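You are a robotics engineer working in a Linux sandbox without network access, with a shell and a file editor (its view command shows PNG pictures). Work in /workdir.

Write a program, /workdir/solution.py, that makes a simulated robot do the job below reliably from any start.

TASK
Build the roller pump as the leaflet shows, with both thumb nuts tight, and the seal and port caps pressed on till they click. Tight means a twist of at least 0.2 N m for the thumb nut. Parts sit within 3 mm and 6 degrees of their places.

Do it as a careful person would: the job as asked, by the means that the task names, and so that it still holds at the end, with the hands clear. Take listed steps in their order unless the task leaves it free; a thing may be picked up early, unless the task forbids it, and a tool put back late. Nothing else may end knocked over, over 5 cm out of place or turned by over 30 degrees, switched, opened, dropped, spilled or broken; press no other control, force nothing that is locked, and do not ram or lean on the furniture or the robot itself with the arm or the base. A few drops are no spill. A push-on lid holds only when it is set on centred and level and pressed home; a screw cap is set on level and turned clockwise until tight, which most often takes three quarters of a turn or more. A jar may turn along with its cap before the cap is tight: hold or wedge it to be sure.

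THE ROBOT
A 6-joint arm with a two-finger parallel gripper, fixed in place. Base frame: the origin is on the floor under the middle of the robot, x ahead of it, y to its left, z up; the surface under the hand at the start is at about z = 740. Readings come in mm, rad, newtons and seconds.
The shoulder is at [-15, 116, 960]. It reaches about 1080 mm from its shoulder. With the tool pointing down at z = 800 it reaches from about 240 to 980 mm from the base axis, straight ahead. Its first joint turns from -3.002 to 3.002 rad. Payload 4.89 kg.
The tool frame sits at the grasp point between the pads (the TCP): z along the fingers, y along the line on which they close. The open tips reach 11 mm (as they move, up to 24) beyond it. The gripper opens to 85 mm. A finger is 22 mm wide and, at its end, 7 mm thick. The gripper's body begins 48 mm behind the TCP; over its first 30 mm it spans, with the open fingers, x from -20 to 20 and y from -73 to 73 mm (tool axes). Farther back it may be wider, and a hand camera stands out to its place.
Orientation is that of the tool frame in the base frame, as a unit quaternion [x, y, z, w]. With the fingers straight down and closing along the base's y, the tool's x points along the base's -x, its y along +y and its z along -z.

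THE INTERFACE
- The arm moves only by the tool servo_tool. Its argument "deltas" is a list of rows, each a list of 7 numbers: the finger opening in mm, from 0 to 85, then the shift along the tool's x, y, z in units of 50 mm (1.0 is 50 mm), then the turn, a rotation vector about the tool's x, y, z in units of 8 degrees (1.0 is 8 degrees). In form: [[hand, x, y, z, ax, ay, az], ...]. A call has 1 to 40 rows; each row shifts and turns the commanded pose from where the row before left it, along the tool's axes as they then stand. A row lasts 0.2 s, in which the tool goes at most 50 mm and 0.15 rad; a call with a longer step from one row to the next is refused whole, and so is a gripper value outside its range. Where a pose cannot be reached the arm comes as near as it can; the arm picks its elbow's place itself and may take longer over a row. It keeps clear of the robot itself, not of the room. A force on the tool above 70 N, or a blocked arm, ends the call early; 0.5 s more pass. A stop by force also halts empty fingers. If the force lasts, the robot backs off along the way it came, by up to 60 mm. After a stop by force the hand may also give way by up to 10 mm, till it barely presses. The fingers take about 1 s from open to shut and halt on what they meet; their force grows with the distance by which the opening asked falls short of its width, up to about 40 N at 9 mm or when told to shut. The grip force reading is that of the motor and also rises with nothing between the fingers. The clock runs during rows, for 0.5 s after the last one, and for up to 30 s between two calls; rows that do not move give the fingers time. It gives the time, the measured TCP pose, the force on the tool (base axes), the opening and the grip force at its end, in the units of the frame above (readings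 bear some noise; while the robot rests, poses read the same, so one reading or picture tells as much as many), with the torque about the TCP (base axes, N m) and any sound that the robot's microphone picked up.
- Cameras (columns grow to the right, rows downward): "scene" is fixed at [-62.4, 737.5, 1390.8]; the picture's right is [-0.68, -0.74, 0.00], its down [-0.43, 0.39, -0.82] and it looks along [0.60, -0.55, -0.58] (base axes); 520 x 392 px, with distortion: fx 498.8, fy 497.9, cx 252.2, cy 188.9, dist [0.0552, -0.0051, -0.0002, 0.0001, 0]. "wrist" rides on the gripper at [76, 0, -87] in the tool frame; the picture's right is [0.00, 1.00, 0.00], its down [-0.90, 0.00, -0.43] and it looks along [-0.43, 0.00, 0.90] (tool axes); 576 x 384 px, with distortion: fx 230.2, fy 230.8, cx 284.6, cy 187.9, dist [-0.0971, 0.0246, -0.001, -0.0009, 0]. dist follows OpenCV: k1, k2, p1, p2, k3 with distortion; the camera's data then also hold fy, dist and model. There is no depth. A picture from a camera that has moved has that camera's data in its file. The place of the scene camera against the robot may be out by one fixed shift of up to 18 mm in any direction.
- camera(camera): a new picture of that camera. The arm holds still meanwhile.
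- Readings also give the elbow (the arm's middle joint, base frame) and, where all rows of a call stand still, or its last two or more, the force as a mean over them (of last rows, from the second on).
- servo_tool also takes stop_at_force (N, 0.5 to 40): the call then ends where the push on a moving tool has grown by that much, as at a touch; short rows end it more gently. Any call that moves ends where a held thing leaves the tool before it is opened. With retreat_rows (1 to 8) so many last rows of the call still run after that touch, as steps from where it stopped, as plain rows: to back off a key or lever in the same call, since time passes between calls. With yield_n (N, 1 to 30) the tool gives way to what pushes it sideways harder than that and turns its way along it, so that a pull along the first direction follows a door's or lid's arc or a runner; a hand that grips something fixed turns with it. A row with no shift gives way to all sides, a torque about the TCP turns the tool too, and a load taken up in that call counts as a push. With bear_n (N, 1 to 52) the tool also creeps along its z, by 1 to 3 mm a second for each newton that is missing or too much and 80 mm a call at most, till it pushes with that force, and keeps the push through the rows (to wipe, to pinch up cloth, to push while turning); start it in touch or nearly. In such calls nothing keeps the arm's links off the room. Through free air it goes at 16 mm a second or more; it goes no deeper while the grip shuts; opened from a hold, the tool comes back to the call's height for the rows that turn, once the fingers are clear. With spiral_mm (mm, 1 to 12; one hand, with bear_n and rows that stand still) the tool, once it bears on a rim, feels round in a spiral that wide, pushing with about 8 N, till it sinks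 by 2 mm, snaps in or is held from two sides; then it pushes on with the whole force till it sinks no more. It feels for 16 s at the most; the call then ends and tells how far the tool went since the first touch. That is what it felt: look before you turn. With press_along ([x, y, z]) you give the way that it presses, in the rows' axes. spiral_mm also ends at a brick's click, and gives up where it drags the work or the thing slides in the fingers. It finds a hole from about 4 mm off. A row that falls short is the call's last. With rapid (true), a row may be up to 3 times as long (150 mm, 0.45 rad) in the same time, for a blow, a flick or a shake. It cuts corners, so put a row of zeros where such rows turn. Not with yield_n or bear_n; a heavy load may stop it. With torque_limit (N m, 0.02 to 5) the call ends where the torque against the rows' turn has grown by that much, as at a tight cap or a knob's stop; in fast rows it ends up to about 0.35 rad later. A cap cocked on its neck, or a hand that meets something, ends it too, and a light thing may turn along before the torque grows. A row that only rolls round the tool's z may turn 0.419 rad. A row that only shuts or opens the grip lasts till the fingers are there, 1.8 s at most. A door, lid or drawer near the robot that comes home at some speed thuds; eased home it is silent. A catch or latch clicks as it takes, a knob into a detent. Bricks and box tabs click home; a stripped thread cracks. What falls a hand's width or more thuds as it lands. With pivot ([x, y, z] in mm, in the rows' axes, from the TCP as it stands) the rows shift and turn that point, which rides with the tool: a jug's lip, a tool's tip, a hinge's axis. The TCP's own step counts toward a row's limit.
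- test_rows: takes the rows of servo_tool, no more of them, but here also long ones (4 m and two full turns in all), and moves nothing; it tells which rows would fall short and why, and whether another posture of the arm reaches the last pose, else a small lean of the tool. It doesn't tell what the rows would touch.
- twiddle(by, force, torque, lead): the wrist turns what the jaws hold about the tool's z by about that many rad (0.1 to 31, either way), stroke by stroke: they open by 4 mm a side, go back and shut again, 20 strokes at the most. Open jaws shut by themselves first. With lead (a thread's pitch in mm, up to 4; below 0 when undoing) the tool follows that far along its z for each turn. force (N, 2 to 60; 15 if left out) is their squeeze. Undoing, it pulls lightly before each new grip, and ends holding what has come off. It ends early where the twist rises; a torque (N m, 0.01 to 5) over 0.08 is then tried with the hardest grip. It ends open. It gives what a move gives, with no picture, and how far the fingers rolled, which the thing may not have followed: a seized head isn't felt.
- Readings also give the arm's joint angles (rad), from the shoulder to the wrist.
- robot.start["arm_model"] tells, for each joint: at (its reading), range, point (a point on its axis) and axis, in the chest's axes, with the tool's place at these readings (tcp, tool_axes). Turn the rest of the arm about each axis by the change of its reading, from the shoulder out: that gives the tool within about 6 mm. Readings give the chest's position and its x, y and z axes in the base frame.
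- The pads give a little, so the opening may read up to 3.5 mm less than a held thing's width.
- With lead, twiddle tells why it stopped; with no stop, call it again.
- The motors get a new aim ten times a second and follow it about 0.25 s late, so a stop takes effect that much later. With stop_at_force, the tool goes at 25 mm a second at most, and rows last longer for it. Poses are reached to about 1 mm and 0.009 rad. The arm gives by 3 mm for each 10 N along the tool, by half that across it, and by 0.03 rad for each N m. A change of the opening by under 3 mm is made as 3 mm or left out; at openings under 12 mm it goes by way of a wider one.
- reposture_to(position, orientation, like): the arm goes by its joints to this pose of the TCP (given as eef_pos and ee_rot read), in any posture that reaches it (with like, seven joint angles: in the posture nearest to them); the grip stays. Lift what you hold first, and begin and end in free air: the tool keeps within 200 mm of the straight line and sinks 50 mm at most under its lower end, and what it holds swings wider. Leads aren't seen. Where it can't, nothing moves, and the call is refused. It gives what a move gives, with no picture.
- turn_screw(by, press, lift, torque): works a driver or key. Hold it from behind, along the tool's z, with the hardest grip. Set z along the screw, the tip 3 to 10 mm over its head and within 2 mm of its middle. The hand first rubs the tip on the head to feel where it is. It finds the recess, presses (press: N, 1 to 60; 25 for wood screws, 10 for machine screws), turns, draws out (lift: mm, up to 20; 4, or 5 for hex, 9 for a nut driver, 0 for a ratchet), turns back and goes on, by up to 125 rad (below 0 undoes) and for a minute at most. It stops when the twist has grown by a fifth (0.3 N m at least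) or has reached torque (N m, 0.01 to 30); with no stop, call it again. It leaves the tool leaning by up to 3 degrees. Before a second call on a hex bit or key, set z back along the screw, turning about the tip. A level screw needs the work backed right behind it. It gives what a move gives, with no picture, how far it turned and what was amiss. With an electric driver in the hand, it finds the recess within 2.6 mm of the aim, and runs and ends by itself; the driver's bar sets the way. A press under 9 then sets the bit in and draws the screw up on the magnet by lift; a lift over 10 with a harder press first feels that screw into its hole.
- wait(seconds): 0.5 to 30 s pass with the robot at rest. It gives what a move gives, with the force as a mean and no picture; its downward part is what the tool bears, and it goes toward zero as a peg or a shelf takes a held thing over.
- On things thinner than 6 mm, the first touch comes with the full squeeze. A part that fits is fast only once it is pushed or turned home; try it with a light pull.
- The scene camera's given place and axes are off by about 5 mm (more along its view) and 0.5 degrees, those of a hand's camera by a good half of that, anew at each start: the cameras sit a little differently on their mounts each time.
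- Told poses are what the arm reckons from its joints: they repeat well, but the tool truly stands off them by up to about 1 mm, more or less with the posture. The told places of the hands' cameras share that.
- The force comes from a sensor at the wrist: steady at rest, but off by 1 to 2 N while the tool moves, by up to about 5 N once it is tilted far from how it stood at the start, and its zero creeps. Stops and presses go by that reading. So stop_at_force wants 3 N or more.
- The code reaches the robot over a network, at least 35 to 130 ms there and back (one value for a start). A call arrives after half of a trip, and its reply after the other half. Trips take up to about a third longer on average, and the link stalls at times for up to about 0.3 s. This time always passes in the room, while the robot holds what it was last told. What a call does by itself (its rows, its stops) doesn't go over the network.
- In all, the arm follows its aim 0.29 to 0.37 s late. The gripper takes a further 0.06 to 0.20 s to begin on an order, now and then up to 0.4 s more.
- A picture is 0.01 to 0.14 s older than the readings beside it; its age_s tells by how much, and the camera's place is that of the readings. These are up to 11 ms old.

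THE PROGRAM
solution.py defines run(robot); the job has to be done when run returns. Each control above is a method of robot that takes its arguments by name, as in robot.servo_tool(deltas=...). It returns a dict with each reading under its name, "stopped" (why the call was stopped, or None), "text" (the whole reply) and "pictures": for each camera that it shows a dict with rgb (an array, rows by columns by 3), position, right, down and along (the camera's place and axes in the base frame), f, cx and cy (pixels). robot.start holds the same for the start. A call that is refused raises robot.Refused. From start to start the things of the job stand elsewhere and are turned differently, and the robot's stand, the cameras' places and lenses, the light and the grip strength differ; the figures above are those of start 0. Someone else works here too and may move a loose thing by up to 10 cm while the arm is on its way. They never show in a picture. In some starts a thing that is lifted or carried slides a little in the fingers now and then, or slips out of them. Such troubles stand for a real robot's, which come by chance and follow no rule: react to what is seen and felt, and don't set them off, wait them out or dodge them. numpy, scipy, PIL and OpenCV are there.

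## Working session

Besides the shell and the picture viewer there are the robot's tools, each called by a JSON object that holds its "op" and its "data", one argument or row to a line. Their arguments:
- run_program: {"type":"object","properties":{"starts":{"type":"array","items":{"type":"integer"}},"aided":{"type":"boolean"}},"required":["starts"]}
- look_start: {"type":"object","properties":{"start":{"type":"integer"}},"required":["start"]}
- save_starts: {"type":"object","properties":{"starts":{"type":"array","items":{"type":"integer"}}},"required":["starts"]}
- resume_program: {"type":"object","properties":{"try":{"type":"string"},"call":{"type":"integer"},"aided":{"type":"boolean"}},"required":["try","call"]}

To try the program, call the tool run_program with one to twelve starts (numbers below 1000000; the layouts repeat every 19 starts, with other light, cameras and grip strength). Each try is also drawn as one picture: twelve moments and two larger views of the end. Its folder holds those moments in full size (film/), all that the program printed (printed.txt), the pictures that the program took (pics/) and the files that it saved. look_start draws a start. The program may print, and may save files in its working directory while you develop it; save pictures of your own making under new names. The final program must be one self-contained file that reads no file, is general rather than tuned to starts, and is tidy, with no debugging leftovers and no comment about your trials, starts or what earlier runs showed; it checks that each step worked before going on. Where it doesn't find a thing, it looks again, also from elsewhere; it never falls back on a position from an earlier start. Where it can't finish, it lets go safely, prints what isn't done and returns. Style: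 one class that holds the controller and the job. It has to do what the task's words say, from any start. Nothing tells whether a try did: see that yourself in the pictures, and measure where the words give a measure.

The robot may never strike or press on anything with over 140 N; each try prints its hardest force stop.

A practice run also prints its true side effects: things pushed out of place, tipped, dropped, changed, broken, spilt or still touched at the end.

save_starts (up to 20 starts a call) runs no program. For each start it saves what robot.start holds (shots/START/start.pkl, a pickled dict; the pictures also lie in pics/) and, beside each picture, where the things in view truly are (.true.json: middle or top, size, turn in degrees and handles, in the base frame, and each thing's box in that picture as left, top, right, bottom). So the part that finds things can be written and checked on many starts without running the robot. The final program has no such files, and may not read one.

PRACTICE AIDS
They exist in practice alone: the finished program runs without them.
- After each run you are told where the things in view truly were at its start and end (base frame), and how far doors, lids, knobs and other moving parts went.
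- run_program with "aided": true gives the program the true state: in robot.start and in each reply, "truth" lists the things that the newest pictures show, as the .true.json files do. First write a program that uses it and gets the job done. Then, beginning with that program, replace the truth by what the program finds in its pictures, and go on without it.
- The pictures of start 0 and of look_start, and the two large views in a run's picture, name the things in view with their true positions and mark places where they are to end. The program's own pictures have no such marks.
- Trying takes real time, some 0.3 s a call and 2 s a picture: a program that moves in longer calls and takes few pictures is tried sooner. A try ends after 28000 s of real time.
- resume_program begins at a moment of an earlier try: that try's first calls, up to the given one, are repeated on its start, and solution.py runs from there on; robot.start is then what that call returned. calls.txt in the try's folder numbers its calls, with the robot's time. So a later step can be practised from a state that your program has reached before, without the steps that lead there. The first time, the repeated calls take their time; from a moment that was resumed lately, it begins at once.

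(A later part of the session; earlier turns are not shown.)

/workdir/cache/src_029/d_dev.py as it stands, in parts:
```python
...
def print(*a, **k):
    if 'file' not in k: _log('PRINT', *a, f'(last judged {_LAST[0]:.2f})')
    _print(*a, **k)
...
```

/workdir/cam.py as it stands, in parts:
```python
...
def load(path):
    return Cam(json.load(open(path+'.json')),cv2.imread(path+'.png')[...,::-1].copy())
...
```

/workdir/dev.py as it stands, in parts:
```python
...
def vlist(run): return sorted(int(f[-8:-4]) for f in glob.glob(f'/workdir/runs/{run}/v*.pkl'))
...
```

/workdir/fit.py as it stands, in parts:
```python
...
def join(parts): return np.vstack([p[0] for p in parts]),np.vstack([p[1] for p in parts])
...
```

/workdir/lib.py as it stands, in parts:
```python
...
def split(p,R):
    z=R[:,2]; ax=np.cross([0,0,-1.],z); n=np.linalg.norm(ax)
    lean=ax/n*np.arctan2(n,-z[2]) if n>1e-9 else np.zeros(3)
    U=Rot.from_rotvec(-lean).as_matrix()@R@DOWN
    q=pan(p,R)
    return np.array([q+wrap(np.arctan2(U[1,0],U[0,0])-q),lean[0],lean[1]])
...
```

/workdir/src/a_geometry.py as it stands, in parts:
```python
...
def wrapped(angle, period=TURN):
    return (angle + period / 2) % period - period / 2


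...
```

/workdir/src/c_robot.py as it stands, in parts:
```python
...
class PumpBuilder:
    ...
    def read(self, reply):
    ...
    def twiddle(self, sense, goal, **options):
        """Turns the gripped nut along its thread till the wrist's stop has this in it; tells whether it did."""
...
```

{"op": "run_program", "data": {
  "starts": [74,75,76,77,78,79,80,81,82,83,84,85],
  "aided": false
}}

```text
start 74: the program ran to its end; ended at 1717 s after 660 calls; force stops 0; side effects: none; picture: runs/029_start74/film.png
truly, at the start (base frame, mm): bronze bushing middle [418.0, 282.0, 747.0], turned 81.0 degrees; pump dowel middle [701.0, 588.0, 773.0], turned -114.0 degrees; pump dowel middle [629.0, 427.0, 773.0], turned -114.0 degrees; pump rotor middle [472.0, 431.0, 782.0], turned -90.0 degrees; pump roller middle [464.0, 321.0, 752.0], turned 119.0 degrees; pump roller middle [615.0, 204.0, 760.0], turned -64.0 degrees; pump roller middle [529.0, 633.0, 752.0], turned 10.0 degrees; pump roller middle [480.0, 492.0, 752.0], turned -113.0 degrees; pump roller middle [787.0, 265.0, 752.0], turned 112.0 degrees; brass wear plate middle [480.0, -48.0, 756.0], turned -87.0 degrees; cam ring middle [683.0, -35.0, 752.0], turned 70.0 degrees; pump cover middle [761.0, 149.0, 748.0], turned 109.0 degrees; thick washer middle [485.0, -140.0, 756.0], turned -87.0 degrees; thick washer middle [487.0, -189.0, 756.0], turned -87.0 degrees; thumb nut middle [635.0, -167.0, 747.0], turned -130.0 degrees; port cap middle [698.0, -153.0, 749.0], turned 127.0 degrees
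truly, at the end (base frame, mm): pump dowel middle [641.0, 167.0, 789.0], turned -164.0 degrees; pump dowel middle [641.0, 233.0, 789.0], turned -104.0 degrees; pump rotor middle [660.0, 200.0, 808.0], turned -88.0 degrees; brass wear plate middle [661.0, 200.0, 780.0], turned -90.0 degrees; cam ring middle [660.0, 200.0, 794.0], turned -90.0 degrees; pump cover middle [660.0, 200.0, 814.0], turned -90.0 degrees; thick washer middle [660.0, 156.0, 820.0], turned -76.0 degrees; thumb nut middle [660.0, 156.0, 829.0], turned -107.0 degrees; port cap middle [660.0, 116.0, 795.0], turned -143.0 degrees; thumb nut middle [660.0, 244.0, 829.0], turned -41.0 degrees; port cap middle [660.0, 284.0, 795.0], turned -90.0 degrees; shaft seal middle [660.0, 200.0, 825.0], turned 112.0 degrees; parts board middle [667.0, 507.0, 750.0], turned -114.0 degrees; leaflet middle [946.0, 286.0, 873.0], turned -98.0 degrees
the thumb nut slipped; trying again
The pump is built.

start 75: the program ran to its end; ended at 2302 s after 643 calls; force stops 0; side effects: none; picture: runs/029_start75/film.png
truly, at the start (base frame, mm): bronze bushing middle [726.0, 293.0, 747.0], turned -130.0 degrees; pump dowel middle [754.0, 567.0, 773.0], turned -90.0 degrees; pump dowel middle [754.0, 391.0, 773.0], turned -90.0 degrees; pump rotor middle [694.0, 198.0, 782.0], turned 56.0 degrees; pump roller middle [739.0, 326.0, 746.0], turned 88.0 degrees; pump roller middle [760.0, 628.0, 752.0], turned -100.0 degrees; pump roller middle [914.0, 279.0, 752.0], turned 100.0 degrees; pump roller middle [702.0, 627.0, 752.0], turned -14.0 degrees; pump roller middle [602.0, 388.0, 752.0], turned -15.0 degrees; brass wear plate middle [617.0, 43.0, 756.0], turned -83.0 degrees; cam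 ring middle [720.0, 14.0, 752.0], turned -91.0 degrees; pump cover middle [818.0, -231.0, 748.0], turned -105.0 degrees; thick washer middle [628.0, -49.0, 756.0], turned -83.0 degrees; thick washer middle [635.0, -98.0, 756.0], turned -83.0 degrees; thumb nut middle [917.0, 11.0, 747.0], turned 135.0 degrees; port cap middle [722.0, -130.0, 749.0], turned -69.0 degrees
truly, at the end (base frame, mm): pump dowel middle [791.0, 233.0, 789.0], turned -90.0 degrees; pump dowel middle [791.0, 167.0, 789.0], turned -130.0 degrees; pump rotor middle [810.0, 200.0, 808.0], turned 52.0 degrees; brass wear plate middle [810.0, 200.0, 780.0], turned -90.0 degrees; cam ring middle [810.0, 200.0, 794.0], turned -90.0 degrees; pump cover middle [810.0, 200.0, 814.0], turned -90.0 degrees; thick washer middle [810.0, 156.0, 820.0], turned -63.0 degrees; thumb nut middle [810.0, 244.0, 829.0], turned -122.0 degrees; port cap middle [810.0, 116.0, 795.0], turned -119.0 degrees; thumb nut middle [810.0, 156.0, 829.0], turned -146.0 degrees; port cap middle [810.0, 284.0, 795.0], turned 36.0 degrees; shaft seal middle [810.0, 200.0, 825.0], turned 53.0 degrees; parts board middle [756.0, 479.0, 750.0], turned -90.0 degrees; leaflet middle [1071.0, 211.0, 873.0], turned -94.0 degrees; plate rest middle [623.0, -7.0, 747.0], turned -83.0 degrees
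the thumb nut isn't home; trying again
The pump is built.

start 76: the program ran to its end; ended at 1774 s after 658 calls; force stops 0; side effects: none; picture: runs/029_start76/film.png
truly, at the start (base frame, mm): bronze bushing middle [574.0, 346.0, 747.0], turned -155.0 degrees; pump dowel middle [549.0, 618.0, 773.0], turned -94.0 degrees; pump dowel middle [538.0, 442.0, 773.0], turned -94.0 degrees; pump rotor middle [494.0, 323.0, 782.0], turned 94.0 degrees; pump roller middle [440.0, 491.0, 752.0], turned -131.0 degrees; pump roller middle [419.0, 260.0, 752.0], turned -16.0 degrees; pump roller middle [700.0, 292.0, 760.0], turned 7.0 degrees; pump roller middle [622.0, 442.0, 752.0], turned 127.0 degrees; pump roller middle [537.0, 249.0, 752.0], turned 115.0 degrees; brass wear plate middle [507.0, 37.0, 756.0], turned -87.0 degrees; cam ring middle [617.0, 16.0, 752.0], turned -99.0 degrees; pump cover middle [726.0, 13.0, 748.0], turned 47.0 degrees; thick washer middle [512.0, -55.0, 756.0], turned -87.0 degrees; thick washer middle [515.0, -105.0, 756.0], turned -87.0 degrees; thumb nut middle [431.0, -62.0, 747.0], turned 146.0 degrees; port cap middle [752.0, 188.0, 749.0], turned 123.0 degrees
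truly, at the end (base frame, mm): pump dowel middle [641.0, 283.0, 789.0], turned -104.0 degrees; pump dowel middle [641.0, 217.0, 789.0], turned -164.0 degrees; pump rotor middle [660.0, 249.0, 808.0], turned 55.0 degrees; brass wear plate middle [660.0, 250.0, 780.0], turned -89.0 degrees; cam ring middle [660.0, 250.0, 794.0], turned -90.0 degrees; pump cover middle [660.0, 250.0, 814.0], turned -90.0 degrees; thick washer middle [660.0, 206.0, 820.0], turned -57.0 degrees; thick washer middle [660.0, 294.0, 820.0], turned -58.0 degrees; thumb nut middle [660.0, 206.0, 829.0], turned 171.0 degrees; port cap middle [660.0, 166.0, 795.0], turned -177.0 degrees; thumb nut middle [660.0, 294.0, 829.0], turned 135.0 degrees; port cap middle [660.0, 334.0, 795.0], turned -68.0 degrees; shaft seal middle [660.0, 250.0, 825.0], turned 25.0 degrees; parts board middle [546.0, 530.0, 750.0], turned -94.0 degrees; leaflet middle [955.0, 309.0, 873.0], turned -88.0 degrees; plate rest middle [510.0, -13.0, 747.0], turned -87.0 degrees
the wear plate slipped; trying again
the cover slipped; trying again
The pump is built.

start 77: the program ran to its end; ended at 1746 s after 691 calls; force stops 0; side effects: none; picture: runs/029_start77/film.png
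truly, at the start (base frame, mm): bronze bushing middle [596.0, 280.0, 747.0], turned 131.0 degrees; pump dowel middle [691.0, 515.0, 773.0], turned -94.0 degrees; pump dowel middle [678.0, 339.0, 773.0], turned -94.0 degrees; pump rotor middle [728.0, 219.0, 759.0], turned 78.0 degrees; pump roller middle [496.0, 478.0, 752.0], turned -127.0 degrees; pump roller middle [475.0, 180.0, 752.0], turned -62.0 degrees; pump roller middle [437.0, 262.0, 752.0], turned 115.0 degrees; pump roller middle [603.0, 605.0, 752.0], turned 66.0 degrees; pump roller middle [747.0, 173.0, 752.0], turned -111.0 degrees; brass wear plate middle [490.0, -96.0, 756.0], turned -99.0 degrees; cam ring middle [477.0, 59.0, 752.0], turned -147.0 degrees; pump cover middle [736.0, -167.0, 748.0], turned 72.0 degrees; thick washer middle [475.0, -187.0, 756.0], turned -99.0 degrees; thick washer middle [467.0, -236.0, 756.0], turned -99.0 degrees; thumb nut middle [513.0, -370.0, 747.0], turned 176.0 degrees; port cap middle [524.0, 167.0, 749.0], turned -85.0 degrees
truly, at the end (base frame, mm): pump dowel middle [641.0, 183.0, 789.0], turned -94.0 degrees; pump dowel middle [641.0, 117.0, 789.0], turned -145.0 degrees; pump rotor middle [660.0, 150.0, 808.0], turned -163.0 degrees; brass wear plate middle [661.0, 150.0, 780.0], turned -90.0 degrees; cam ring middle [661.0, 150.0, 794.0], turned -90.0 degrees; pump cover middle [660.0, 150.0, 814.0], turned -90.0 degrees; thick washer middle [660.0, 195.0, 820.0], turned -60.0 degrees; thick washer middle [660.0, 106.0, 820.0], turned -79.0 degrees; thumb nut middle [660.0, 106.0, 829.0], turned -145.0 degrees; port cap middle [660.0, 66.0, 795.0], turned -165.0 degrees; thumb nut middle [660.0, 194.0, 829.0], turned -72.0 degrees; port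 cap middle [660.0, 234.0, 795.0], turned -30.0 degrees; shaft seal middle [660.0, 150.0, 825.0], turned -20.0 degrees; parts board middle [686.0, 427.0, 750.0], turned -94.0 degrees; leaflet middle [930.0, 257.0, 873.0], turned -99.0 degrees
the roller slipped; trying again
the roller slipped; trying again
The pump is built.

start 78: the program ran to its end; ended at 1684 s after 643 calls; force stops 0; side effects: none; picture: runs/029_start78/film.png
truly, at the start (base frame, mm): bronze bushing middle [633.0, 609.0, 747.0], turned 28.0 degrees; pump dowel middle [611.0, 546.0, 773.0], turned -94.0 degrees; pump dowel middle [598.0, 371.0, 773.0], turned -94.0 degrees; pump rotor middle [811.0, 269.0, 782.0], turned 145.0 degrees; pump roller middle [675.0, 622.0, 752.0], turned -91.0 degrees; pump roller middle [777.0, 134.0, 746.0], turned 80.0 degrees; pump roller middle [642.0, 193.0, 752.0], turned -101.0 degrees; pump roller middle [501.0, 151.0, 752.0], turned 57.0 degrees; pump roller middle [571.0, 319.0, 752.0], turned -156.0 degrees; brass wear plate middle [552.0, -10.0, 756.0], turned -93.0 degrees; cam ring middle [691.0, 0.0, 752.0], turned 162.0 degrees; pump cover middle [778.0, -245.0, 748.0], turned -9.0 degrees; thick washer middle [548.0, -102.0, 756.0], turned -93.0 degrees; thick washer middle [545.0, -152.0, 756.0], turned -93.0 degrees; thumb nut middle [642.0, 254.0, 747.0], turned -134.0 degrees; port cap middle [830.0, -58.0, 749.0], turned -27.0 degrees
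truly, at the end (base frame, mm): pump dowel middle [691.0, 167.0, 789.0], turned -164.0 degrees; pump dowel middle [691.0, 233.0, 789.0], turned -74.0 degrees; pump rotor middle [710.0, 200.0, 808.0], turned 127.0 degrees; brass wear plate middle [710.0, 200.0, 780.0], turned -90.0 degrees; cam ring middle [710.0, 200.0, 794.0], turned -90.0 degrees; pump cover middle [710.0, 200.0, 814.0], turned -90.0 degrees; thick washer middle [710.0, 156.0, 820.0], turned -63.0 degrees; thumb nut middle [710.0, 156.0, 829.0], turned -139.0 degrees; port cap middle [710.0, 284.0, 795.0], turned 63.0 degrees; thumb nut middle [710.0, 244.0, 829.0], turned 144.0 degrees; port cap middle [710.0, 116.0, 795.0], turned 49.0 degrees; shaft seal middle [710.0, 200.0, 825.0], turned 104.0 degrees; parts board middle [606.0, 458.0, 750.0], turned -94.0 degrees; leaflet middle [980.0, 181.0, 873.0], turned -90.0 degrees; plate rest middle [550.0, -59.0, 747.0], turned -93.0 degrees
The pump is built.

start 79: the program ran to its end; ended at 1650 s after 657 calls; force stops 0; side effects: none; picture: runs/029_start79/film.png
truly, at the start (base frame, mm): bronze bushing middle [817.0, 581.0, 747.0], turned 119.0 degrees; pump dowel middle [691.0, 541.0, 773.0], turned -91.0 degrees; pump dowel middle [688.0, 365.0, 773.0], turned -91.0 degrees; pump rotor middle [557.0, 609.0, 782.0], turned -4.0 degrees; pump roller middle [581.0, 437.0, 752.0], turned -130.0 degrees; pump roller middle [851.0, 441.0, 752.0], turned -46.0 degrees; pump roller middle [544.0, 326.0, 752.0], turned 111.0 degrees; pump roller middle [795.0, 350.0, 746.0], turned 102.0 degrees; brass wear plate middle [623.0, -20.0, 756.0], turned -84.0 degrees; cam ring middle [752.0, -82.0, 752.0], turned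 114.0 degrees; pump cover middle [607.0, -291.0, 748.0], turned -130.0 degrees; thick washer middle [633.0, -112.0, 756.0], turned -84.0 degrees; thick washer middle [638.0, -161.0, 756.0], turned -84.0 degrees; thumb nut middle [662.0, 226.0, 747.0], turned -142.0 degrees; port cap middle [882.0, -145.0, 749.0], turned 38.0 degrees; thumb nut middle [602.0, 198.0, 747.0], turned -166.0 degrees
truly, at the end (base frame, mm): pump dowel middle [741.0, 167.0, 789.0], turned -161.0 degrees; pump dowel middle [741.0, 233.0, 789.0], turned -81.0 degrees; pump rotor middle [760.0, 200.0, 808.0], turned -19.0 degrees; brass wear plate middle [760.0, 200.0, 780.0], turned -90.0 degrees; cam ring middle [760.0, 200.0, 794.0], turned -90.0 degrees; pump cover middle [761.0, 200.0, 814.0], turned -90.0 degrees; thick washer middle [760.0, 156.0, 820.0], turned -64.0 degrees; thumb nut middle [760.0, 156.0, 829.0], turned -157.0 degrees; port cap middle [760.0, 284.0, 795.0], turned 128.0 degrees; thumb nut middle [760.0, 244.0, 829.0], turned -164.0 degrees; port cap middle [760.0, 116.0, 795.0], turned -129.0 degrees; shaft seal middle [761.0, 200.0, 825.0], turned 48.0 degrees; parts board middle [692.0, 453.0, 750.0], turned -91.0 degrees; leaflet middle [1022.0, 264.0, 873.0], turned -80.0 degrees; plate rest middle [629.0, -70.0, 747.0], turned -84.0 degrees
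The pump is built.

start 80: the program ran to its end; ended at 1510 s after 599 calls; force stops 0; side effects: none; picture: runs/029_start80/film.png
truly, at the start (base frame, mm): bronze bushing middle [487.0, 559.0, 747.0], turned -176.0 degrees; pump dowel middle [629.0, 515.0, 773.0], turned -96.0 degrees; pump dowel middle [610.0, 340.0, 773.0], turned -96.0 degrees; pump rotor middle [779.0, 209.0, 782.0], turned -96.0 degrees; pump roller middle [505.0, 317.0, 752.0], turned -85.0 degrees; pump roller middle [742.0, 370.0, 752.0], turned 123.0 degrees; pump roller middle [615.0, 242.0, 760.0], turned -72.0 degrees; pump roller middle [482.0, 503.0, 752.0], turned 125.0 degrees; pump roller middle [605.0, 166.0, 752.0], turned -109.0 degrees; brass wear plate middle [527.0, -59.0, 756.0], turned -96.0 degrees; cam ring middle [497.0, 225.0, 752.0], turned 25.0 degrees; pump cover middle [506.0, 92.0, 748.0], turned -148.0 degrees; thick washer middle [518.0, -151.0, 756.0], turned -96.0 degrees; thick washer middle [513.0, -201.0, 756.0], turned -96.0 degrees; thumb nut middle [566.0, -278.0, 747.0], turned -178.0 degrees; port cap middle [716.0, -190.0, 749.0], turned -34.0 degrees
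truly, at the end (base frame, mm): pump dowel middle [641.0, 183.0, 789.0], turned -96.0 degrees; pump dowel middle [641.0, 117.0, 789.0], turned -146.0 degrees; pump rotor middle [660.0, 151.0, 808.0], turned -92.0 degrees; brass wear plate middle [660.0, 150.0, 780.0], turned -90.0 degrees; cam ring middle [660.0, 150.0, 794.0], turned -90.0 degrees; pump cover middle [660.0, 150.0, 814.0], turned -90.0 degrees; thick washer middle [661.0, 194.0, 820.0], turned -55.0 degrees; thick washer middle [660.0, 106.0, 820.0], turned -75.0 degrees; thumb nut middle [660.0, 106.0, 829.0], turned -138.0 degrees; port cap middle [660.0, 66.0, 795.0], turned -74.0 degrees; thumb nut middle [660.0, 194.0, 829.0], turned 44.0 degrees; port cap middle [660.0, 234.0, 795.0], turned 138.0 degrees; shaft seal middle [660.0, 150.0, 825.0], turned -170.0 degrees; parts board middle [621.0, 428.0, 750.0], turned -96.0 degrees; leaflet middle [950.0, 203.0, 873.0], turned -85.0 degrees; plate rest middle [522.0, -109.0, 747.0], turned -96.0 degrees
The pump is built.

start 81: the program ran to its end; ended at 1667 s after 676 calls; force stops 0; side effects: none; picture: runs/029_start81/film.png
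truly, at the start (base frame, mm): bronze bushing middle [483.0, 423.0, 747.0], turned -139.0 degrees; pump dowel middle [669.0, 582.0, 773.0], turned -95.0 degrees; pump dowel middle [653.0, 407.0, 773.0], turned -95.0 degrees; pump rotor middle [506.0, 496.0, 782.0], turned 83.0 degrees; pump roller middle [652.0, 237.0, 752.0], turned 56.0 degrees; pump roller middle [728.0, 314.0, 760.0], turned 142.0 degrees; pump roller middle [834.0, 276.0, 752.0], turned 154.0 degrees; pump roller middle [625.0, 177.0, 752.0], turned -77.0 degrees; pump roller middle [789.0, 165.0, 752.0], turned 173.0 degrees; brass wear plate middle [531.0, -18.0, 756.0], turned -94.0 degrees; cam ring middle [642.0, 8.0, 752.0], turned 101.0 degrees; pump cover middle [784.0, -92.0, 748.0], turned -49.0 degrees; thick washer middle [525.0, -110.0, 756.0], turned -94.0 degrees; thick washer middle [521.0, -160.0, 756.0], turned -94.0 degrees; thumb nut middle [592.0, 122.0, 747.0], turned -92.0 degrees; port cap middle [577.0, 239.0, 749.0], turned 69.0 degrees
truly, at the end (base frame, mm): pump dowel middle [691.0, 233.0, 789.0], turned -96.0 degrees; pump dowel middle [691.0, 167.0, 789.0], turned -145.0 degrees; pump rotor middle [710.0, 200.0, 808.0], turned 50.0 degrees; brass wear plate middle [710.0, 200.0, 780.0], turned -90.0 degrees; cam ring middle [710.0, 200.0, 794.0], turned -90.0 degrees; pump cover middle [710.0, 200.0, 814.0], turned -90.0 degrees; thick washer middle [710.0, 156.0, 820.0], turned -61.0 degrees; thumb nut middle [710.0, 156.0, 829.0], turned -97.0 degrees; port cap middle [710.0, 116.0, 795.0], turned -20.0 degrees; thumb nut middle [710.0, 244.0, 829.0], turned -105.0 degrees; port cap middle [710.0, 284.0, 795.0], turned -155.0 degrees; shaft seal middle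 [710.0, 200.0, 825.0], turned 41.0 degrees; parts board middle [663.0, 494.0, 750.0], turned -95.0 degrees; leaflet middle [988.0, 195.0, 873.0], turned -97.0 degrees
the bushing isn't where it was; trying again
The pump is built.

start 82: the program ran to its end; ended at 1550 s after 627 calls; force stops 0; side effects: none; picture: runs/029_start82/film.png
truly, at the start (base frame, mm): bronze bushing middle [488.0, 185.0, 759.0], turned -171.0 degrees; pump dowel middle [670.0, 563.0, 773.0], turned -71.0 degrees; pump dowel middle [727.0, 397.0, 773.0], turned -71.0 degrees; pump rotor middle [468.0, 392.0, 782.0], turned -44.0 degrees; pump roller middle [544.0, 300.0, 752.0], turned -92.0 degrees; pump roller middle [669.0, 317.0, 760.0], turned 103.0 degrees; pump roller middle [512.0, 633.0, 752.0], turned 107.0 degrees; pump roller middle [627.0, 647.0, 752.0], turned -76.0 degrees; pump roller middle [493.0, 86.0, 752.0], turned 15.0 degrees; brass wear plate middle [484.0, -39.0, 756.0], turned -88.0 degrees; cam ring middle [622.0, -2.0, 752.0], turned -115.0 degrees; pump cover middle [525.0, 189.0, 748.0], turned 37.0 degrees; thick washer middle [487.0, -131.0, 756.0], turned -88.0 degrees; thick washer middle [489.0, -181.0, 756.0], turned -88.0 degrees; thumb nut middle [429.0, 173.0, 747.0], turned 108.0 degrees; port cap middle [642.0, -164.0, 749.0], turned 33.0 degrees
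truly, at the end (base frame, mm): pump dowel middle [641.0, 167.0, 789.0], turned -131.0 degrees; pump dowel middle [641.0, 233.0, 789.0], turned -61.0 degrees; pump rotor middle [660.0, 200.0, 808.0], turned -88.0 degrees; brass wear plate middle [661.0, 200.0, 780.0], turned -90.0 degrees; cam ring middle [660.0, 200.0, 794.0], turned -90.0 degrees; pump cover middle [660.0, 200.0, 814.0], turned -90.0 degrees; thumb nut middle [660.0, 156.0, 829.0], turned 103.0 degrees; port cap middle [660.0, 284.0, 795.0], turned 133.0 degrees; thumb nut middle [660.0, 244.0, 829.0], turned 118.0 degrees; port cap middle [660.0, 116.0, 795.0], turned -134.0 degrees; shaft seal middle [660.0, 200.0, 825.0], turned 30.0 degrees; parts board middle [700.0, 481.0, 750.0], turned -71.0 degrees; leaflet middle [943.0, 240.0, 873.0], turned -90.0 degrees
the wear plate slipped; trying again
The pump is built.

start 83: the program ran to its end; ended at 2241 s after 867 calls; force stops 0; side effects: none; picture: runs/029_start83/film.png
truly, at the start (base frame, mm): bronze bushing middle [779.0, 352.0, 747.0], turned -3.0 degrees; pump dowel middle [554.0, 464.0, 773.0], turned -72.0 degrees; pump dowel middle [609.0, 297.0, 773.0], turned -72.0 degrees; pump rotor middle [867.0, 435.0, 782.0], turned -83.0 degrees; pump roller middle [610.0, 190.0, 752.0], turned -92.0 degrees; pump roller middle [497.0, 227.0, 752.0], turned 49.0 degrees; pump roller middle [803.0, 390.0, 752.0], turned 134.0 degrees; pump roller middle [489.0, 125.0, 752.0], turned -150.0 degrees; pump roller middle [644.0, 136.0, 752.0], turned 52.0 degrees; brass wear plate middle [520.0, -27.0, 756.0], turned -85.0 degrees; cam ring middle [695.0, -117.0, 752.0], turned 114.0 degrees; pump cover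 middle [569.0, -339.0, 748.0], turned -99.0 degrees; thick washer middle [528.0, -119.0, 756.0], turned -85.0 degrees; thick washer middle [533.0, -169.0, 756.0], turned -85.0 degrees; thumb nut middle [518.0, -228.0, 747.0], turned -174.0 degrees; port cap middle [616.0, 37.0, 749.0], turned 9.0 degrees
truly, at the end (base frame, mm): pump dowel middle [691.0, 183.0, 789.0], turned -82.0 degrees; pump dowel middle [691.0, 117.0, 789.0], turned -111.0 degrees; pump rotor middle [710.0, 150.0, 808.0], turned -85.0 degrees; brass wear plate middle [710.0, 150.0, 780.0], turned -90.0 degrees; cam ring middle [710.0, 150.0, 794.0], turned -90.0 degrees; pump cover middle [710.0, 150.0, 814.0], turned -90.0 degrees; thumb nut middle [710.0, 194.0, 829.0], turned -119.0 degrees; port cap middle [710.0, 234.0, 795.0], turned 99.0 degrees; thumb nut middle [710.0, 106.0, 829.0], turned 52.0 degrees; port cap middle [710.0, 66.0, 795.0], turned 151.0 degrees; shaft seal middle [710.0, 150.0, 825.0], turned 98.0 degrees; parts board middle [583.0, 381.0, 750.0], turned -72.0 degrees; leaflet middle [1014.0, 117.0, 873.0], turned -90.0 degrees; plate rest middle [527.0, -76.0, 747.0], turned -86.0 degrees
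the arm didn't get there: stopped in row 3: the held thing left the tool; the commanded pose is now the measured one; trying again
the cover won't go in; trying again
the arm didn't get there: stopped in row 12: the held thing left the tool; the commanded pose is now the measured one; trying again
The pump is built.

start 84: the program ran to its end; ended at 1584 s after 586 calls; force stops 0; side effects: none; picture: runs/029_start84/film.png
truly, at the start (base frame, mm): bronze bushing middle [623.0, 249.0, 747.0], turned 30.0 degrees; pump dowel middle [650.0, 513.0, 773.0], turned -90.0 degrees; pump dowel middle [650.0, 337.0, 773.0], turned -90.0 degrees; pump rotor middle [793.0, 395.0, 782.0], turned 88.0 degrees; pump roller middle [660.0, 292.0, 752.0], turned 100.0 degrees; pump roller middle [638.0, 157.0, 752.0], turned -111.0 degrees; pump roller middle [625.0, 560.0, 752.0], turned -150.0 degrees; pump roller middle [772.0, 250.0, 752.0], turned 15.0 degrees; pump roller middle [561.0, 582.0, 752.0], turned -167.0 degrees; brass wear plate middle [538.0, -100.0, 756.0], turned -97.0 degrees; cam ring middle [641.0, -87.0, 752.0], turned -104.0 degrees; pump cover middle [660.0, -285.0, 748.0], turned 127.0 degrees; thick washer middle [526.0, -191.0, 756.0], turned -97.0 degrees; thick washer middle [520.0, -241.0, 756.0], turned -97.0 degrees; thumb nut middle [567.0, 168.0, 747.0], turned 106.0 degrees; port cap middle [585.0, 120.0, 749.0], turned 17.0 degrees
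truly, at the end (base frame, mm): pump dowel middle [691.0, 183.0, 789.0], turned -90.0 degrees; pump dowel middle [691.0, 117.0, 789.0], turned -150.0 degrees; pump rotor middle [710.0, 150.0, 808.0], turned 52.0 degrees; brass wear plate middle [710.0, 150.0, 780.0], turned -90.0 degrees; cam ring middle [710.0, 150.0, 794.0], turned -90.0 degrees; pump cover middle [710.0, 150.0, 814.0], turned -90.0 degrees; thick washer middle [710.0, 106.0, 820.0], turned -79.0 degrees; thumb nut middle [710.0, 106.0, 829.0], turned 102.0 degrees; port cap middle [710.0, 234.0, 795.0], turned 88.0 degrees; thumb nut middle [710.0, 194.0, 829.0], turned 127.0 degrees; port cap middle [710.0, 66.0, 795.0], turned -21.0 degrees; shaft seal middle [710.0, 150.0, 825.0], turned 71.0 degrees; leaflet middle [936.0, 226.0, 873.0], turned -93.0 degrees; parts board middle [652.0, 425.0, 750.0], turned -90.0 degrees
the fingers missed the port cap; trying again
The pump is built.

start 85: the program ran to its end; ended at 1460 s after 579 calls; force stops 0; side effects: none; picture: runs/029_start85/film.png
truly, at the start (base frame, mm): bronze bushing middle [731.0, 403.0, 747.0], turned -29.0 degrees; pump dowel middle [591.0, 555.0, 773.0], turned -90.0 degrees; pump dowel middle [590.0, 379.0, 773.0], turned -90.0 degrees; pump rotor middle [804.0, 487.0, 782.0], turned -47.0 degrees; pump roller middle [491.0, 342.0, 752.0], turned -65.0 degrees; pump roller middle [555.0, 325.0, 752.0], turned -45.0 degrees; pump roller middle [749.0, 362.0, 752.0], turned 63.0 degrees; pump roller middle [610.0, 350.0, 752.0], turned 8.0 degrees; pump roller middle [480.0, 598.0, 752.0], turned -137.0 degrees; brass wear plate middle [500.0, -25.0, 756.0], turned -90.0 degrees; cam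 ring middle [555.0, 216.0, 752.0], turned -65.0 degrees; pump cover middle [535.0, -272.0, 748.0], turned -150.0 degrees; thick washer middle [500.0, -117.0, 756.0], turned -90.0 degrees; thick washer middle [500.0, -167.0, 756.0], turned -90.0 degrees; thumb nut middle [741.0, -110.0, 747.0], turned -180.0 degrees; port cap middle [661.0, 33.0, 749.0], turned 44.0 degrees
truly, at the end (base frame, mm): pump dowel middle [641.0, 233.0, 789.0], turned -91.0 degrees; pump dowel middle [641.0, 167.0, 789.0], turned -151.0 degrees; pump rotor middle [660.0, 200.0, 808.0], turned -92.0 degrees; brass wear plate middle [660.0, 200.0, 780.0], turned -90.0 degrees; cam ring middle [660.0, 200.0, 794.0], turned -90.0 degrees; pump cover middle [660.0, 200.0, 814.0], turned -90.0 degrees; thick washer middle [660.0, 244.0, 820.0], turned -60.0 degrees; thick washer middle [660.0, 156.0, 820.0], turned -60.0 degrees; thumb nut middle [660.0, 244.0, 829.0], turned -164.0 degrees; port cap middle [660.0, 284.0, 795.0], turned 134.0 degrees; thumb nut middle [660.0, 156.0, 829.0], turned 179.0 degrees; port cap middle [660.0, 116.0, 795.0], turned -134.0 degrees; shaft seal middle [660.0, 200.0, 825.0], turned 36.0 degrees; parts board middle [592.0, 467.0, 750.0], turned -90.0 degrees; leaflet middle [897.0, 143.0, 873.0], turned -89.0 degrees
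The pump is built.
```

```bash
cd /workdir; ls runs/029_start75 runs/029_start75/film; head -5 runs/029_start75/calls.txt | cut -c1-300; grep -n twiddle runs/029_start75/calls.txt | cut -c1-300
```

```text
runs/029_start75:
calls.txt
film
film.png
pics
printed.txt
solution.py

runs/029_start75/film:
00_0s.png
01_53s.png
02_92s.png
03_177s.png
04_276s.png
05_430s.png
06_599s.png
07_827s.png
08_1068s.png
09_1523s.png
10_1877s.png
11_2302s.png
1 2.5 s servo_tool
2 2.6 s camera
3 5.3 s servo_tool
4 5.3 s camera
5 8.0 s servo_tool
485:485 1004.6 s twiddle
486:486 1067.7 s twiddle
487:487 1123.2 s twiddle
508:508 1227.8 s twiddle
509:509 1291.0 s twiddle
510:510 1373.4 s twiddle
511:511 1439.4 s twiddle
512:512 1522.6 s twiddle
529:529 1642.8 s twiddle
530:530 1718.9 s twiddle
531:531 1781.2 s twiddle
532:532 1844.8 s twiddle
533:533 1862.7 s twiddle
542:542 1946.4 s twiddle
543:543 2009.8 s twiddle
544:544 2069.8 s twiddle
545:545 2124.9 s twiddle
```

View /workdir/runs/029_start83/film.png

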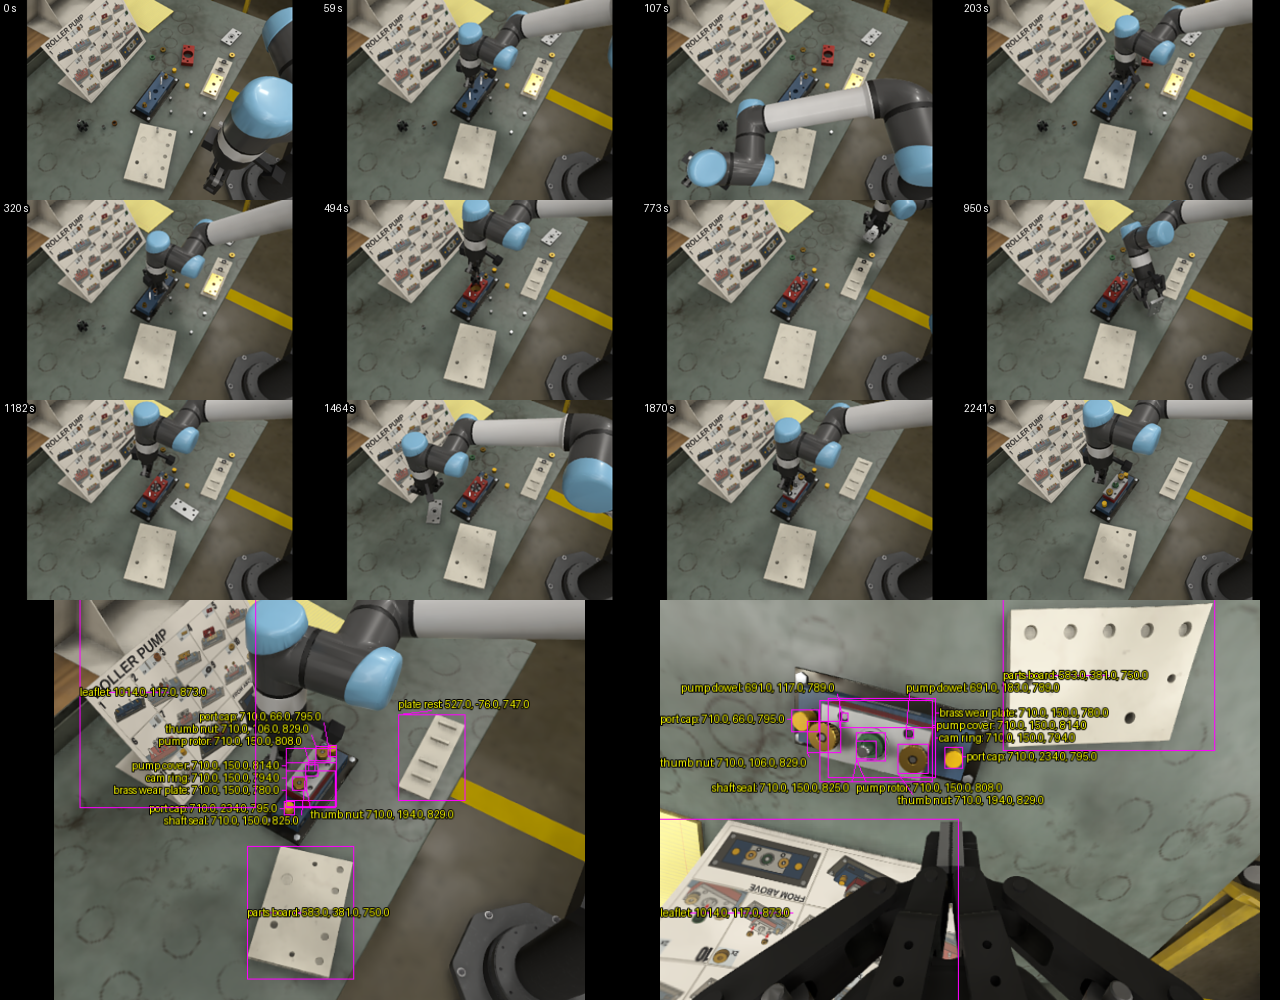

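```bash
cd /workdir && cat > solution.py <<'EOF'
def run(robot):
    for i in range(7):
        r = robot.twiddle(by=31, lead=1.25, torque=0.35)
        print(r['time'], r['eef_pos'], r['opening'], r['moment'], r['stopped'], [l for l in r['text'].split('\n') if 'roll' in l or 'heard' in l or 'twist' in l])
EOF
cat > t30.py <<'EOF'
# rotor's true turn over the course of the dev runs
from ep import *
import pickle,re
for run in sorted(d for d in os.listdir('runs') if '022'<d<'029'):
    try: log=open(f'runs/{run}/dev.log').read()
    except Exception: continue
    steps={int(i):int(n) for n,i in re.findall(r'\[(\d+) \d+s\] ==== step (\d+)',log)}
    if 18 not in steps: continue
    seq=[]
    for n in vlist(run):
        if n<steps[6]: continue
        d=pickle.load(open(f'runs/{run}/v{n:04d}.pkl','rb'))
        q=[q for q in d['truth'] or [] if 'rotor' in q['name']]
        if q:
            a=round(float(wrapped(q[0].get('turn',q[0].get('yaw',0))+90,72)),1); st=max(i for i in steps if steps[i]<=n)
            if not seq or seq[-1][1]!=a: seq.append((st,a))
    print(run,' '.join(f'{s}:{a:g}' for s,a in seq))
EOF
python3 - <<'EOF'
import pickle
d=pickle.load(open('/workdir/runs/028_start66/v0002.pkl','rb')); print(d['truth'][0])
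EOF
python3 t30.py
```

```text
{'name': 'bronze bushing', 'centre': [731.0, 403.0, 747.0], 'size': [20.0, 20.0, 14.0], 'yaw': -29.0, 'tilt': 0, 'foot_top_z': [740.0, 754.0]}
022_start0 6:0 7:-1 8:0 11:-1 11:3
022_start12 6:1 10:0 11:-1 12:0
022_start13 6:0 7:-1 8:0 11:1
022_start6 6:-1 9:0 10:-1 17:0
022_start7 6:0 7:1 8:2 9:1 10:0 14:1
023_start2 6:0 11:4
023_start22 6:0 9:-1 10:0
023_start23 6:-1 9:-2 11:2
023_start28 6:0
023_start30 6:0 7:-1 11:3 14:2 17:1
023_start33 6:0 9:1 17:0
023_start34 6:0 7:-1 12:0 14:-4
023_start35 6:0 10:-1 11:0 11:4 11:-1 14:0
024_start39 6:0 11:1 11:2
024_start46 6:0 7:-11 7:-4 7:-25 9:-22 10:-19 11:-15 11:-4 11:1
024_start47 6:0 8:-1 11:0
028_start66 6:0
028_start67 6:0 7:1 8:-27 11:-3 11:-1 11:-2 11:0 11:-1 11:1 11:-1 11:2 11:0 12:1
028_start68 10:0 11:-1
028_start69 6:0 6:-1 6:0 8:24 10:1 11:-2 11:0 11:3 11:0
028_start73 6:0
```

{"op": "resume_program", "data": {
  "try": "029_start75",
  "call": 507
}}

```text
start 75: the program ran to its end; ended at 1501 s after 7 calls; force stops 0; side effects: none; picture: runs/030_start75/film.png
truly, at the start (base frame, mm): bronze bushing middle [726.0, 293.0, 747.0], turned -130.0 degrees; pump dowel middle [754.0, 567.0, 773.0], turned -90.0 degrees; pump dowel middle [754.0, 391.0, 773.0], turned -90.0 degrees; pump rotor middle [694.0, 198.0, 782.0], turned 56.0 degrees; pump roller middle [739.0, 326.0, 746.0], turned 88.0 degrees; pump roller middle [760.0, 628.0, 752.0], turned -100.0 degrees; pump roller middle [914.0, 279.0, 752.0], turned 100.0 degrees; pump roller middle [702.0, 627.0, 752.0], turned -14.0 degrees; pump roller middle [602.0, 388.0, 752.0], turned -15.0 degrees; brass wear plate middle [617.0, 43.0, 756.0], turned -83.0 degrees; cam ring middle [720.0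, 14.0, 752.0], turned -91.0 degrees; pump cover middle [818.0, -231.0, 748.0], turned -105.0 degrees; thick washer middle [628.0, -49.0, 756.0], turned -83.0 degrees; thick washer middle [635.0, -98.0, 756.0], turned -83.0 degrees; thumb nut middle [917.0, 11.0, 747.0], turned 135.0 degrees; port cap middle [722.0, -130.0, 749.0], turned -69.0 degrees
truly, at the end (base frame, mm): pump dowel middle [791.0, 233.0, 789.0], turned -90.0 degrees; pump dowel middle [791.0, 167.0, 789.0], turned -130.0 degrees; pump rotor middle [810.0, 200.0, 808.0], turned 52.0 degrees; brass wear plate middle [810.0, 200.0, 780.0], turned -90.0 degrees; cam ring middle [810.0, 200.0, 794.0], turned -90.0 degrees; pump cover middle [810.0, 200.0, 814.0], turned -90.0 degrees; thick washer middle [810.0, 156.0, 820.0], turned -63.0 degrees; thick washer middle [810.0, 244.0, 820.0], turned -64.0 degrees; thumb nut middle [810.0, 244.0, 829.0], turned 145.0 degrees; port cap middle [722.0, -130.0, 749.0], turned -69.0 degrees; thumb nut middle [810.0, 156.0, 829.0], turned -146.0 degrees; port cap middle [635.0, 222.0, 749.0], turned -24.0 degrees; leaflet middle [1071.0, 211.0, 873.0], turned -94.0 degrees; parts board middle [756.0, 479.0, 750.0], turned -90.0 degrees; plate rest middle [623.0, -7.0, 747.0], turned -83.0 degrees
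1227.8 [809.9, 244.4, 859.0] 41.0 [0.16, -0.03, 0.05] None ['fingers rolled: 18.326']
1291.4 [809.5, 244.6, 857.2] 41.0 [0.17, -0.04, 0.06] None ['fingers rolled: 15.708']
1351.2 [809.4, 244.6, 857.3] 41.0 [0.19, -0.02, 0.07] None ['fingers rolled: 7.33']
1414.2 [809.3, 245.1, 858.3] 41.0 [0.16, 0.05, 0.04] None ['fingers rolled: 4.049']
1460.0 [809.5, 244.5, 858.5] 41.0 [0.2, 0.04, 0.04] the twist at the wrist rose to the torque asked for ['fingers rolled: 1.763', 'stopped: the twist at the wrist rose to the torque asked for']
1478.0 [809.4, 244.5, 858.5] 41.0 [0.2, -0.02, 0.06] the twist at the wrist rose to the torque asked for ['fingers rolled: 1.169', 'stopped: the twist at the wrist rose to the torque asked for']
1500.5 [808.1, 245.4, 861.8] 0.0 [0.2, -0.03, 0.05] the grip shut on nothing ['fingers rolled: 2.443']
```

```bash
cd /workdir && for r in 028_start66 028_start73 023_start28 023_start22 022_start12 023_start35; do echo == $r; awk '/step 14/{f=1} /step 16/{f=0} f' runs/$r/dev.log | grep "twiddle\|insert\|pick " | sed "s/reply twiddle \['by', 'lead', 'torque'\]//; s/the twist at the wrist rose to//; s/  */ /g" | cut -c1-150; done
```

```text
== 028_start66
[724 1550s] pick share 0.85 w 26.8 offset [-0.4 0. 30.1]
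[732 1564s] insert foot 89.4 (release 86) off [-0.2 -0. ] F [0.3, 0.4, 1.2]
[733 1629s] ['fingers rolled: 18.326', 'strokes: 7', [660.5, 156.7, 856.1]] w 40.8 F [0.4, 0.5, 0.6]
[734 1692s] ['fingers rolled: 15.708', 'strokes: 6', [660.3, 156.0, 854.1]] w 40.8 F [1.2, 0.6, 0.5]
[735 1736s] ['fingers rolled: 3.979', 'strokes: 5', [660.4, 156.1, 853.9]] w 40.0 F [1.1, 0.6, 0.3]
[799 1860s] pick share 0.85 w 26.8 offset [ 0. -0. 30.2]
[824 1935s] pick share 0.75 w 26.8 offset [-1.5 0. 16.9]
[840 1976s] pick share 0.84 w 26.8 offset [-8.2 0. 27.7]
[858 2017s] pick share 0.85 w 26.8 offset [-0.2 0. 29.9]
[862 2026s] insert foot 89.7 (release 86) off [-0.7 0.1] F [0.5, 0.1, 1.0]
[863 2091s] ['fingers rolled: 18.326', 'strokes: 7', [660.9, 244.7, 855.3]] w 40.8 F [0.9, 0.5, 0.7]
[864 2156s] ['fingers rolled: 15.708', 'strokes: 6', [660.2, 244.1, 852.3]] w 40.8 F [1.0, 0.1, 0.0]
[865 2200s] ['fingers rolled: 3.84', 'strokes: 5', [660.2, 243.9, 852.1]] w 40.8 F [1.0, 0.8, 0.7]
== 028_start73
[488 992s] pick share 0.93 w 26.8 offset [ 0.1 0. 29.9]
[494 1004s] insert foot 89.6 (release 86) off [-0.4 -0.2] F [0.5, -0.4, 1.6]
[495 1070s] ['fingers rolled: 18.326', 'strokes: 7', [710.0, 156.4, 855.7]] w 40.9 F [1.3, -0.3, 0.7]
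[496 1137s] ['fingers rolled: 15.708', 'strokes: 6', [710.0, 156.2, 852.8]] w 40.9 F [0.0, -0.3, 0.9]
[497 1183s] ['fingers rolled: 4.224', 'strokes: 5', [709.8, 156.2, 852.7]] w 40.9 F [0.0, -0.1, 0.2]
[513 1213s] pick share 0.94 w 26.8 offset [-0.7 0. 30.3]
[517 1224s] insert foot 89.5 (release 86) off [ 0.3 -0.5] F [0.1, -0.5, 1.3]
[518 1291s] ['fingers rolled: 18.326', 'strokes: 7', [710.4, 243.9, 857.0]] w 40.9 F [0.4, 0.3, 0.8]
[519 1357s] ['fingers rolled: 15.708', 'strokes: 6', [710.2, 244.1, 854.1]] w 40.9 F [0.0, -0.2, 0.9]
[520 1402s] ['fingers rolled: 3.927', 'strokes: 5', [710.1, 243.9, 853.8]] w 40.0 F [-0.1, 0.1, 0.5]
== 023_start28
[439 842s] pick share 0.63 w 26.9 offset [ 0.1 0. 29.8]
[444 852s] insert foot 89.6 (release 86) off [ 0.1 -0.1] F [0.6, -0.1, 1.1]
[445 918s] ['fingers rolled: 18.326', 'strokes: 7', [660.3, 156.2, 855.6]] w 40.8 F [0.3, 0.2, 0.6]
[446 984s] ['fingers rolled: 15.708', 'strokes: 6', [660.2, 155.9, 853.0]] w 40.8 F [0.4, 0.8, -0.1]
[447 1022s] ['fingers rolled: 4.503', 'strokes: 4', [660.2, 156.2, 852.6]] w 40.8 F [0.0, 0.5, 0.2]
[465 1054s] pick share 0.63 w 26.9 offset [-0.4 -0. 30.4]
[469 1063s] insert foot 89.6 (release 86) off [-0.2 0.1] F [0.3, 0.3, 1.0]
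[470 1129s] ['fingers rolled: 18.326', 'strokes: 7', [660.0, 244.1, 857.0]] w 40.8 F [-0.2, 0.3, 0.2]
[471 1193s] ['fingers rolled: 15.708', 'strokes: 6', [660.1, 243.5, 854.2]] w 40.8 F [0.0, 0.5, -0.2]
[472 1240s] ['fingers rolled: 3.927', 'strokes: 5', [660.5, 243.9, 853.5]] w 40.8 F [-0.1, 0.1, -0.1]
== 023_start22
[605 1161s] pick share 0.89 w 26.9 offset [-0.8 0. 29.6]
[609 1169s] insert foot 89.4 (release 86) off [0.1 0.4] F [0.9, 0.7, 1.8]
[610 1235s] ['fingers rolled: 18.326', 'strokes: 7', [759.6, 156.2, 855.7]] w 40.8 F [1.5, 0.5, 1.0]
[611 1300s] ['fingers rolled: 15.708', 'strokes: 6', [759.8, 156.2, 854.0]] w 40.8 F [0.5, 0.2, 0.8]
[612 1356s] ['fingers rolled: 3.962', 'strokes: 6', [760.1, 156.5, 853.9]] w 40.8 F [1.9, -0.1, 0.1]
[629 1386s] pick share 0.87 w 26.9 offset [-0. 0. 30.1]
[633 1394s] insert foot 89.4 (release 86) off [-0.5 -0.1] F [1.2, 0.5, 2.1]
[634 1460s] ['fingers rolled: 18.326', 'strokes: 7', [759.8, 244.1, 855.5]] w 40.8 F [0.4, 0.1, 1.2]
[635 1525s] ['fingers rolled: 15.708', 'strokes: 6', [760.0, 244.3, 853.6]] w 40.8 F [1.1, 0.1, 1.9]
[636 1580s] ['fingers rolled: 4.276', 'strokes: 6', [760.1, 244.4, 853.2]] w 40.8 F [1.2, 0.2, -0.2]
== 022_start12
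[510 956s] pick share 0.82 w 26.9 offset [-0.1 -0. 30.6]
[514 964s] insert foot 89.5 (release 86) off [0.1 0. ] F [-0.5, 0.1, 1.0]
[515 1029s] ['fingers rolled: 18.326', 'strokes: 7', [760.1, 205.6, 855.2]] w 40.6 F [-0.5, 0.2, 0.2]
[516 1092s] ['fingers rolled: 15.708', 'strokes: 6', [760.3, 205.9, 852.9]] w 40.6 F [-0.4, 0.7, 0.1]
[517 1147s] ['fingers rolled: 4.294', 'strokes: 6', [761.0, 206.0, 853.3]] w 40.6 F [-0.5, 0.3, 0.5]
[537 1178s] pick share 0.85 w 26.9 offset [ 0.4 0. 30.3]
[541 1188s] insert foot 89.4 (release 86) off [-0.4 -0.2] F [0.2, 0.3, 0.6]
[542 1254s] ['fingers rolled: 18.326', 'strokes: 7', [760.0, 293.8, 856.0]] w 40.6 F [-0.2, 0.1, 0.0]
[543 1316s] ['fingers rolled: 15.708', 'strokes: 6', [759.8, 293.7, 853.5]] w 40.6 F [-0.5, 0.5, 0.2]
[544 1414s] ['fingers rolled: 7.784', 'strokes: 11', [759.9, 293.8, 854.2]] w 40.6 F [0.0, 0.4, -0.4]
== 023_start35
[459 846s] pick share 0.73 w 26.8 offset [ 0.2 0. 30.6]
[467 859s] insert foot 89.6 (release 86) off [-0. 0.1] F [0.1, 0.4, 0.9]
[468 924s] ['fingers rolled: 18.326', 'strokes: 7', [710.5, 155.8, 855.7]] w 40.8 F [-0.3, 0.4, 0.5]
[469 987s] ['fingers rolled: 15.708', 'strokes: 6', [709.8, 155.8, 853.7]] w 40.8 F [0.2, 0.6, 0.2]
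[470 1034s] ['fingers rolled: 4.067', 'strokes: 5', [709.6, 156.1, 853.6]] w 40.3 F [0.1, -0.1, 0.1]
[484 1060s] pick share 0.63 w 26.8 offset [ 0.5 -0. 30.5]
[488 1071s] insert foot 89.4 (release 86) off [-0.5 0.1] F [-0.5, 0.3, 1.4]
[489 1136s] ['fingers rolled: 18.326', 'strokes: 7', [709.8, 243.8, 856.5]] w 40.3 F [0.1, -0.2, 0.0]
[490 1199s] ['fingers rolled: 15.708', 'strokes: 6', [710.3, 244.6, 853.3]] w 40.3 F [-0.4, 0.4, 0.3]
[491 1254s] ['fingers rolled: 3.997', 'strokes: 6', [710.0, 244.3, 852.6]] w 40.0 F [-0.2, 0.2, 0.4]
```

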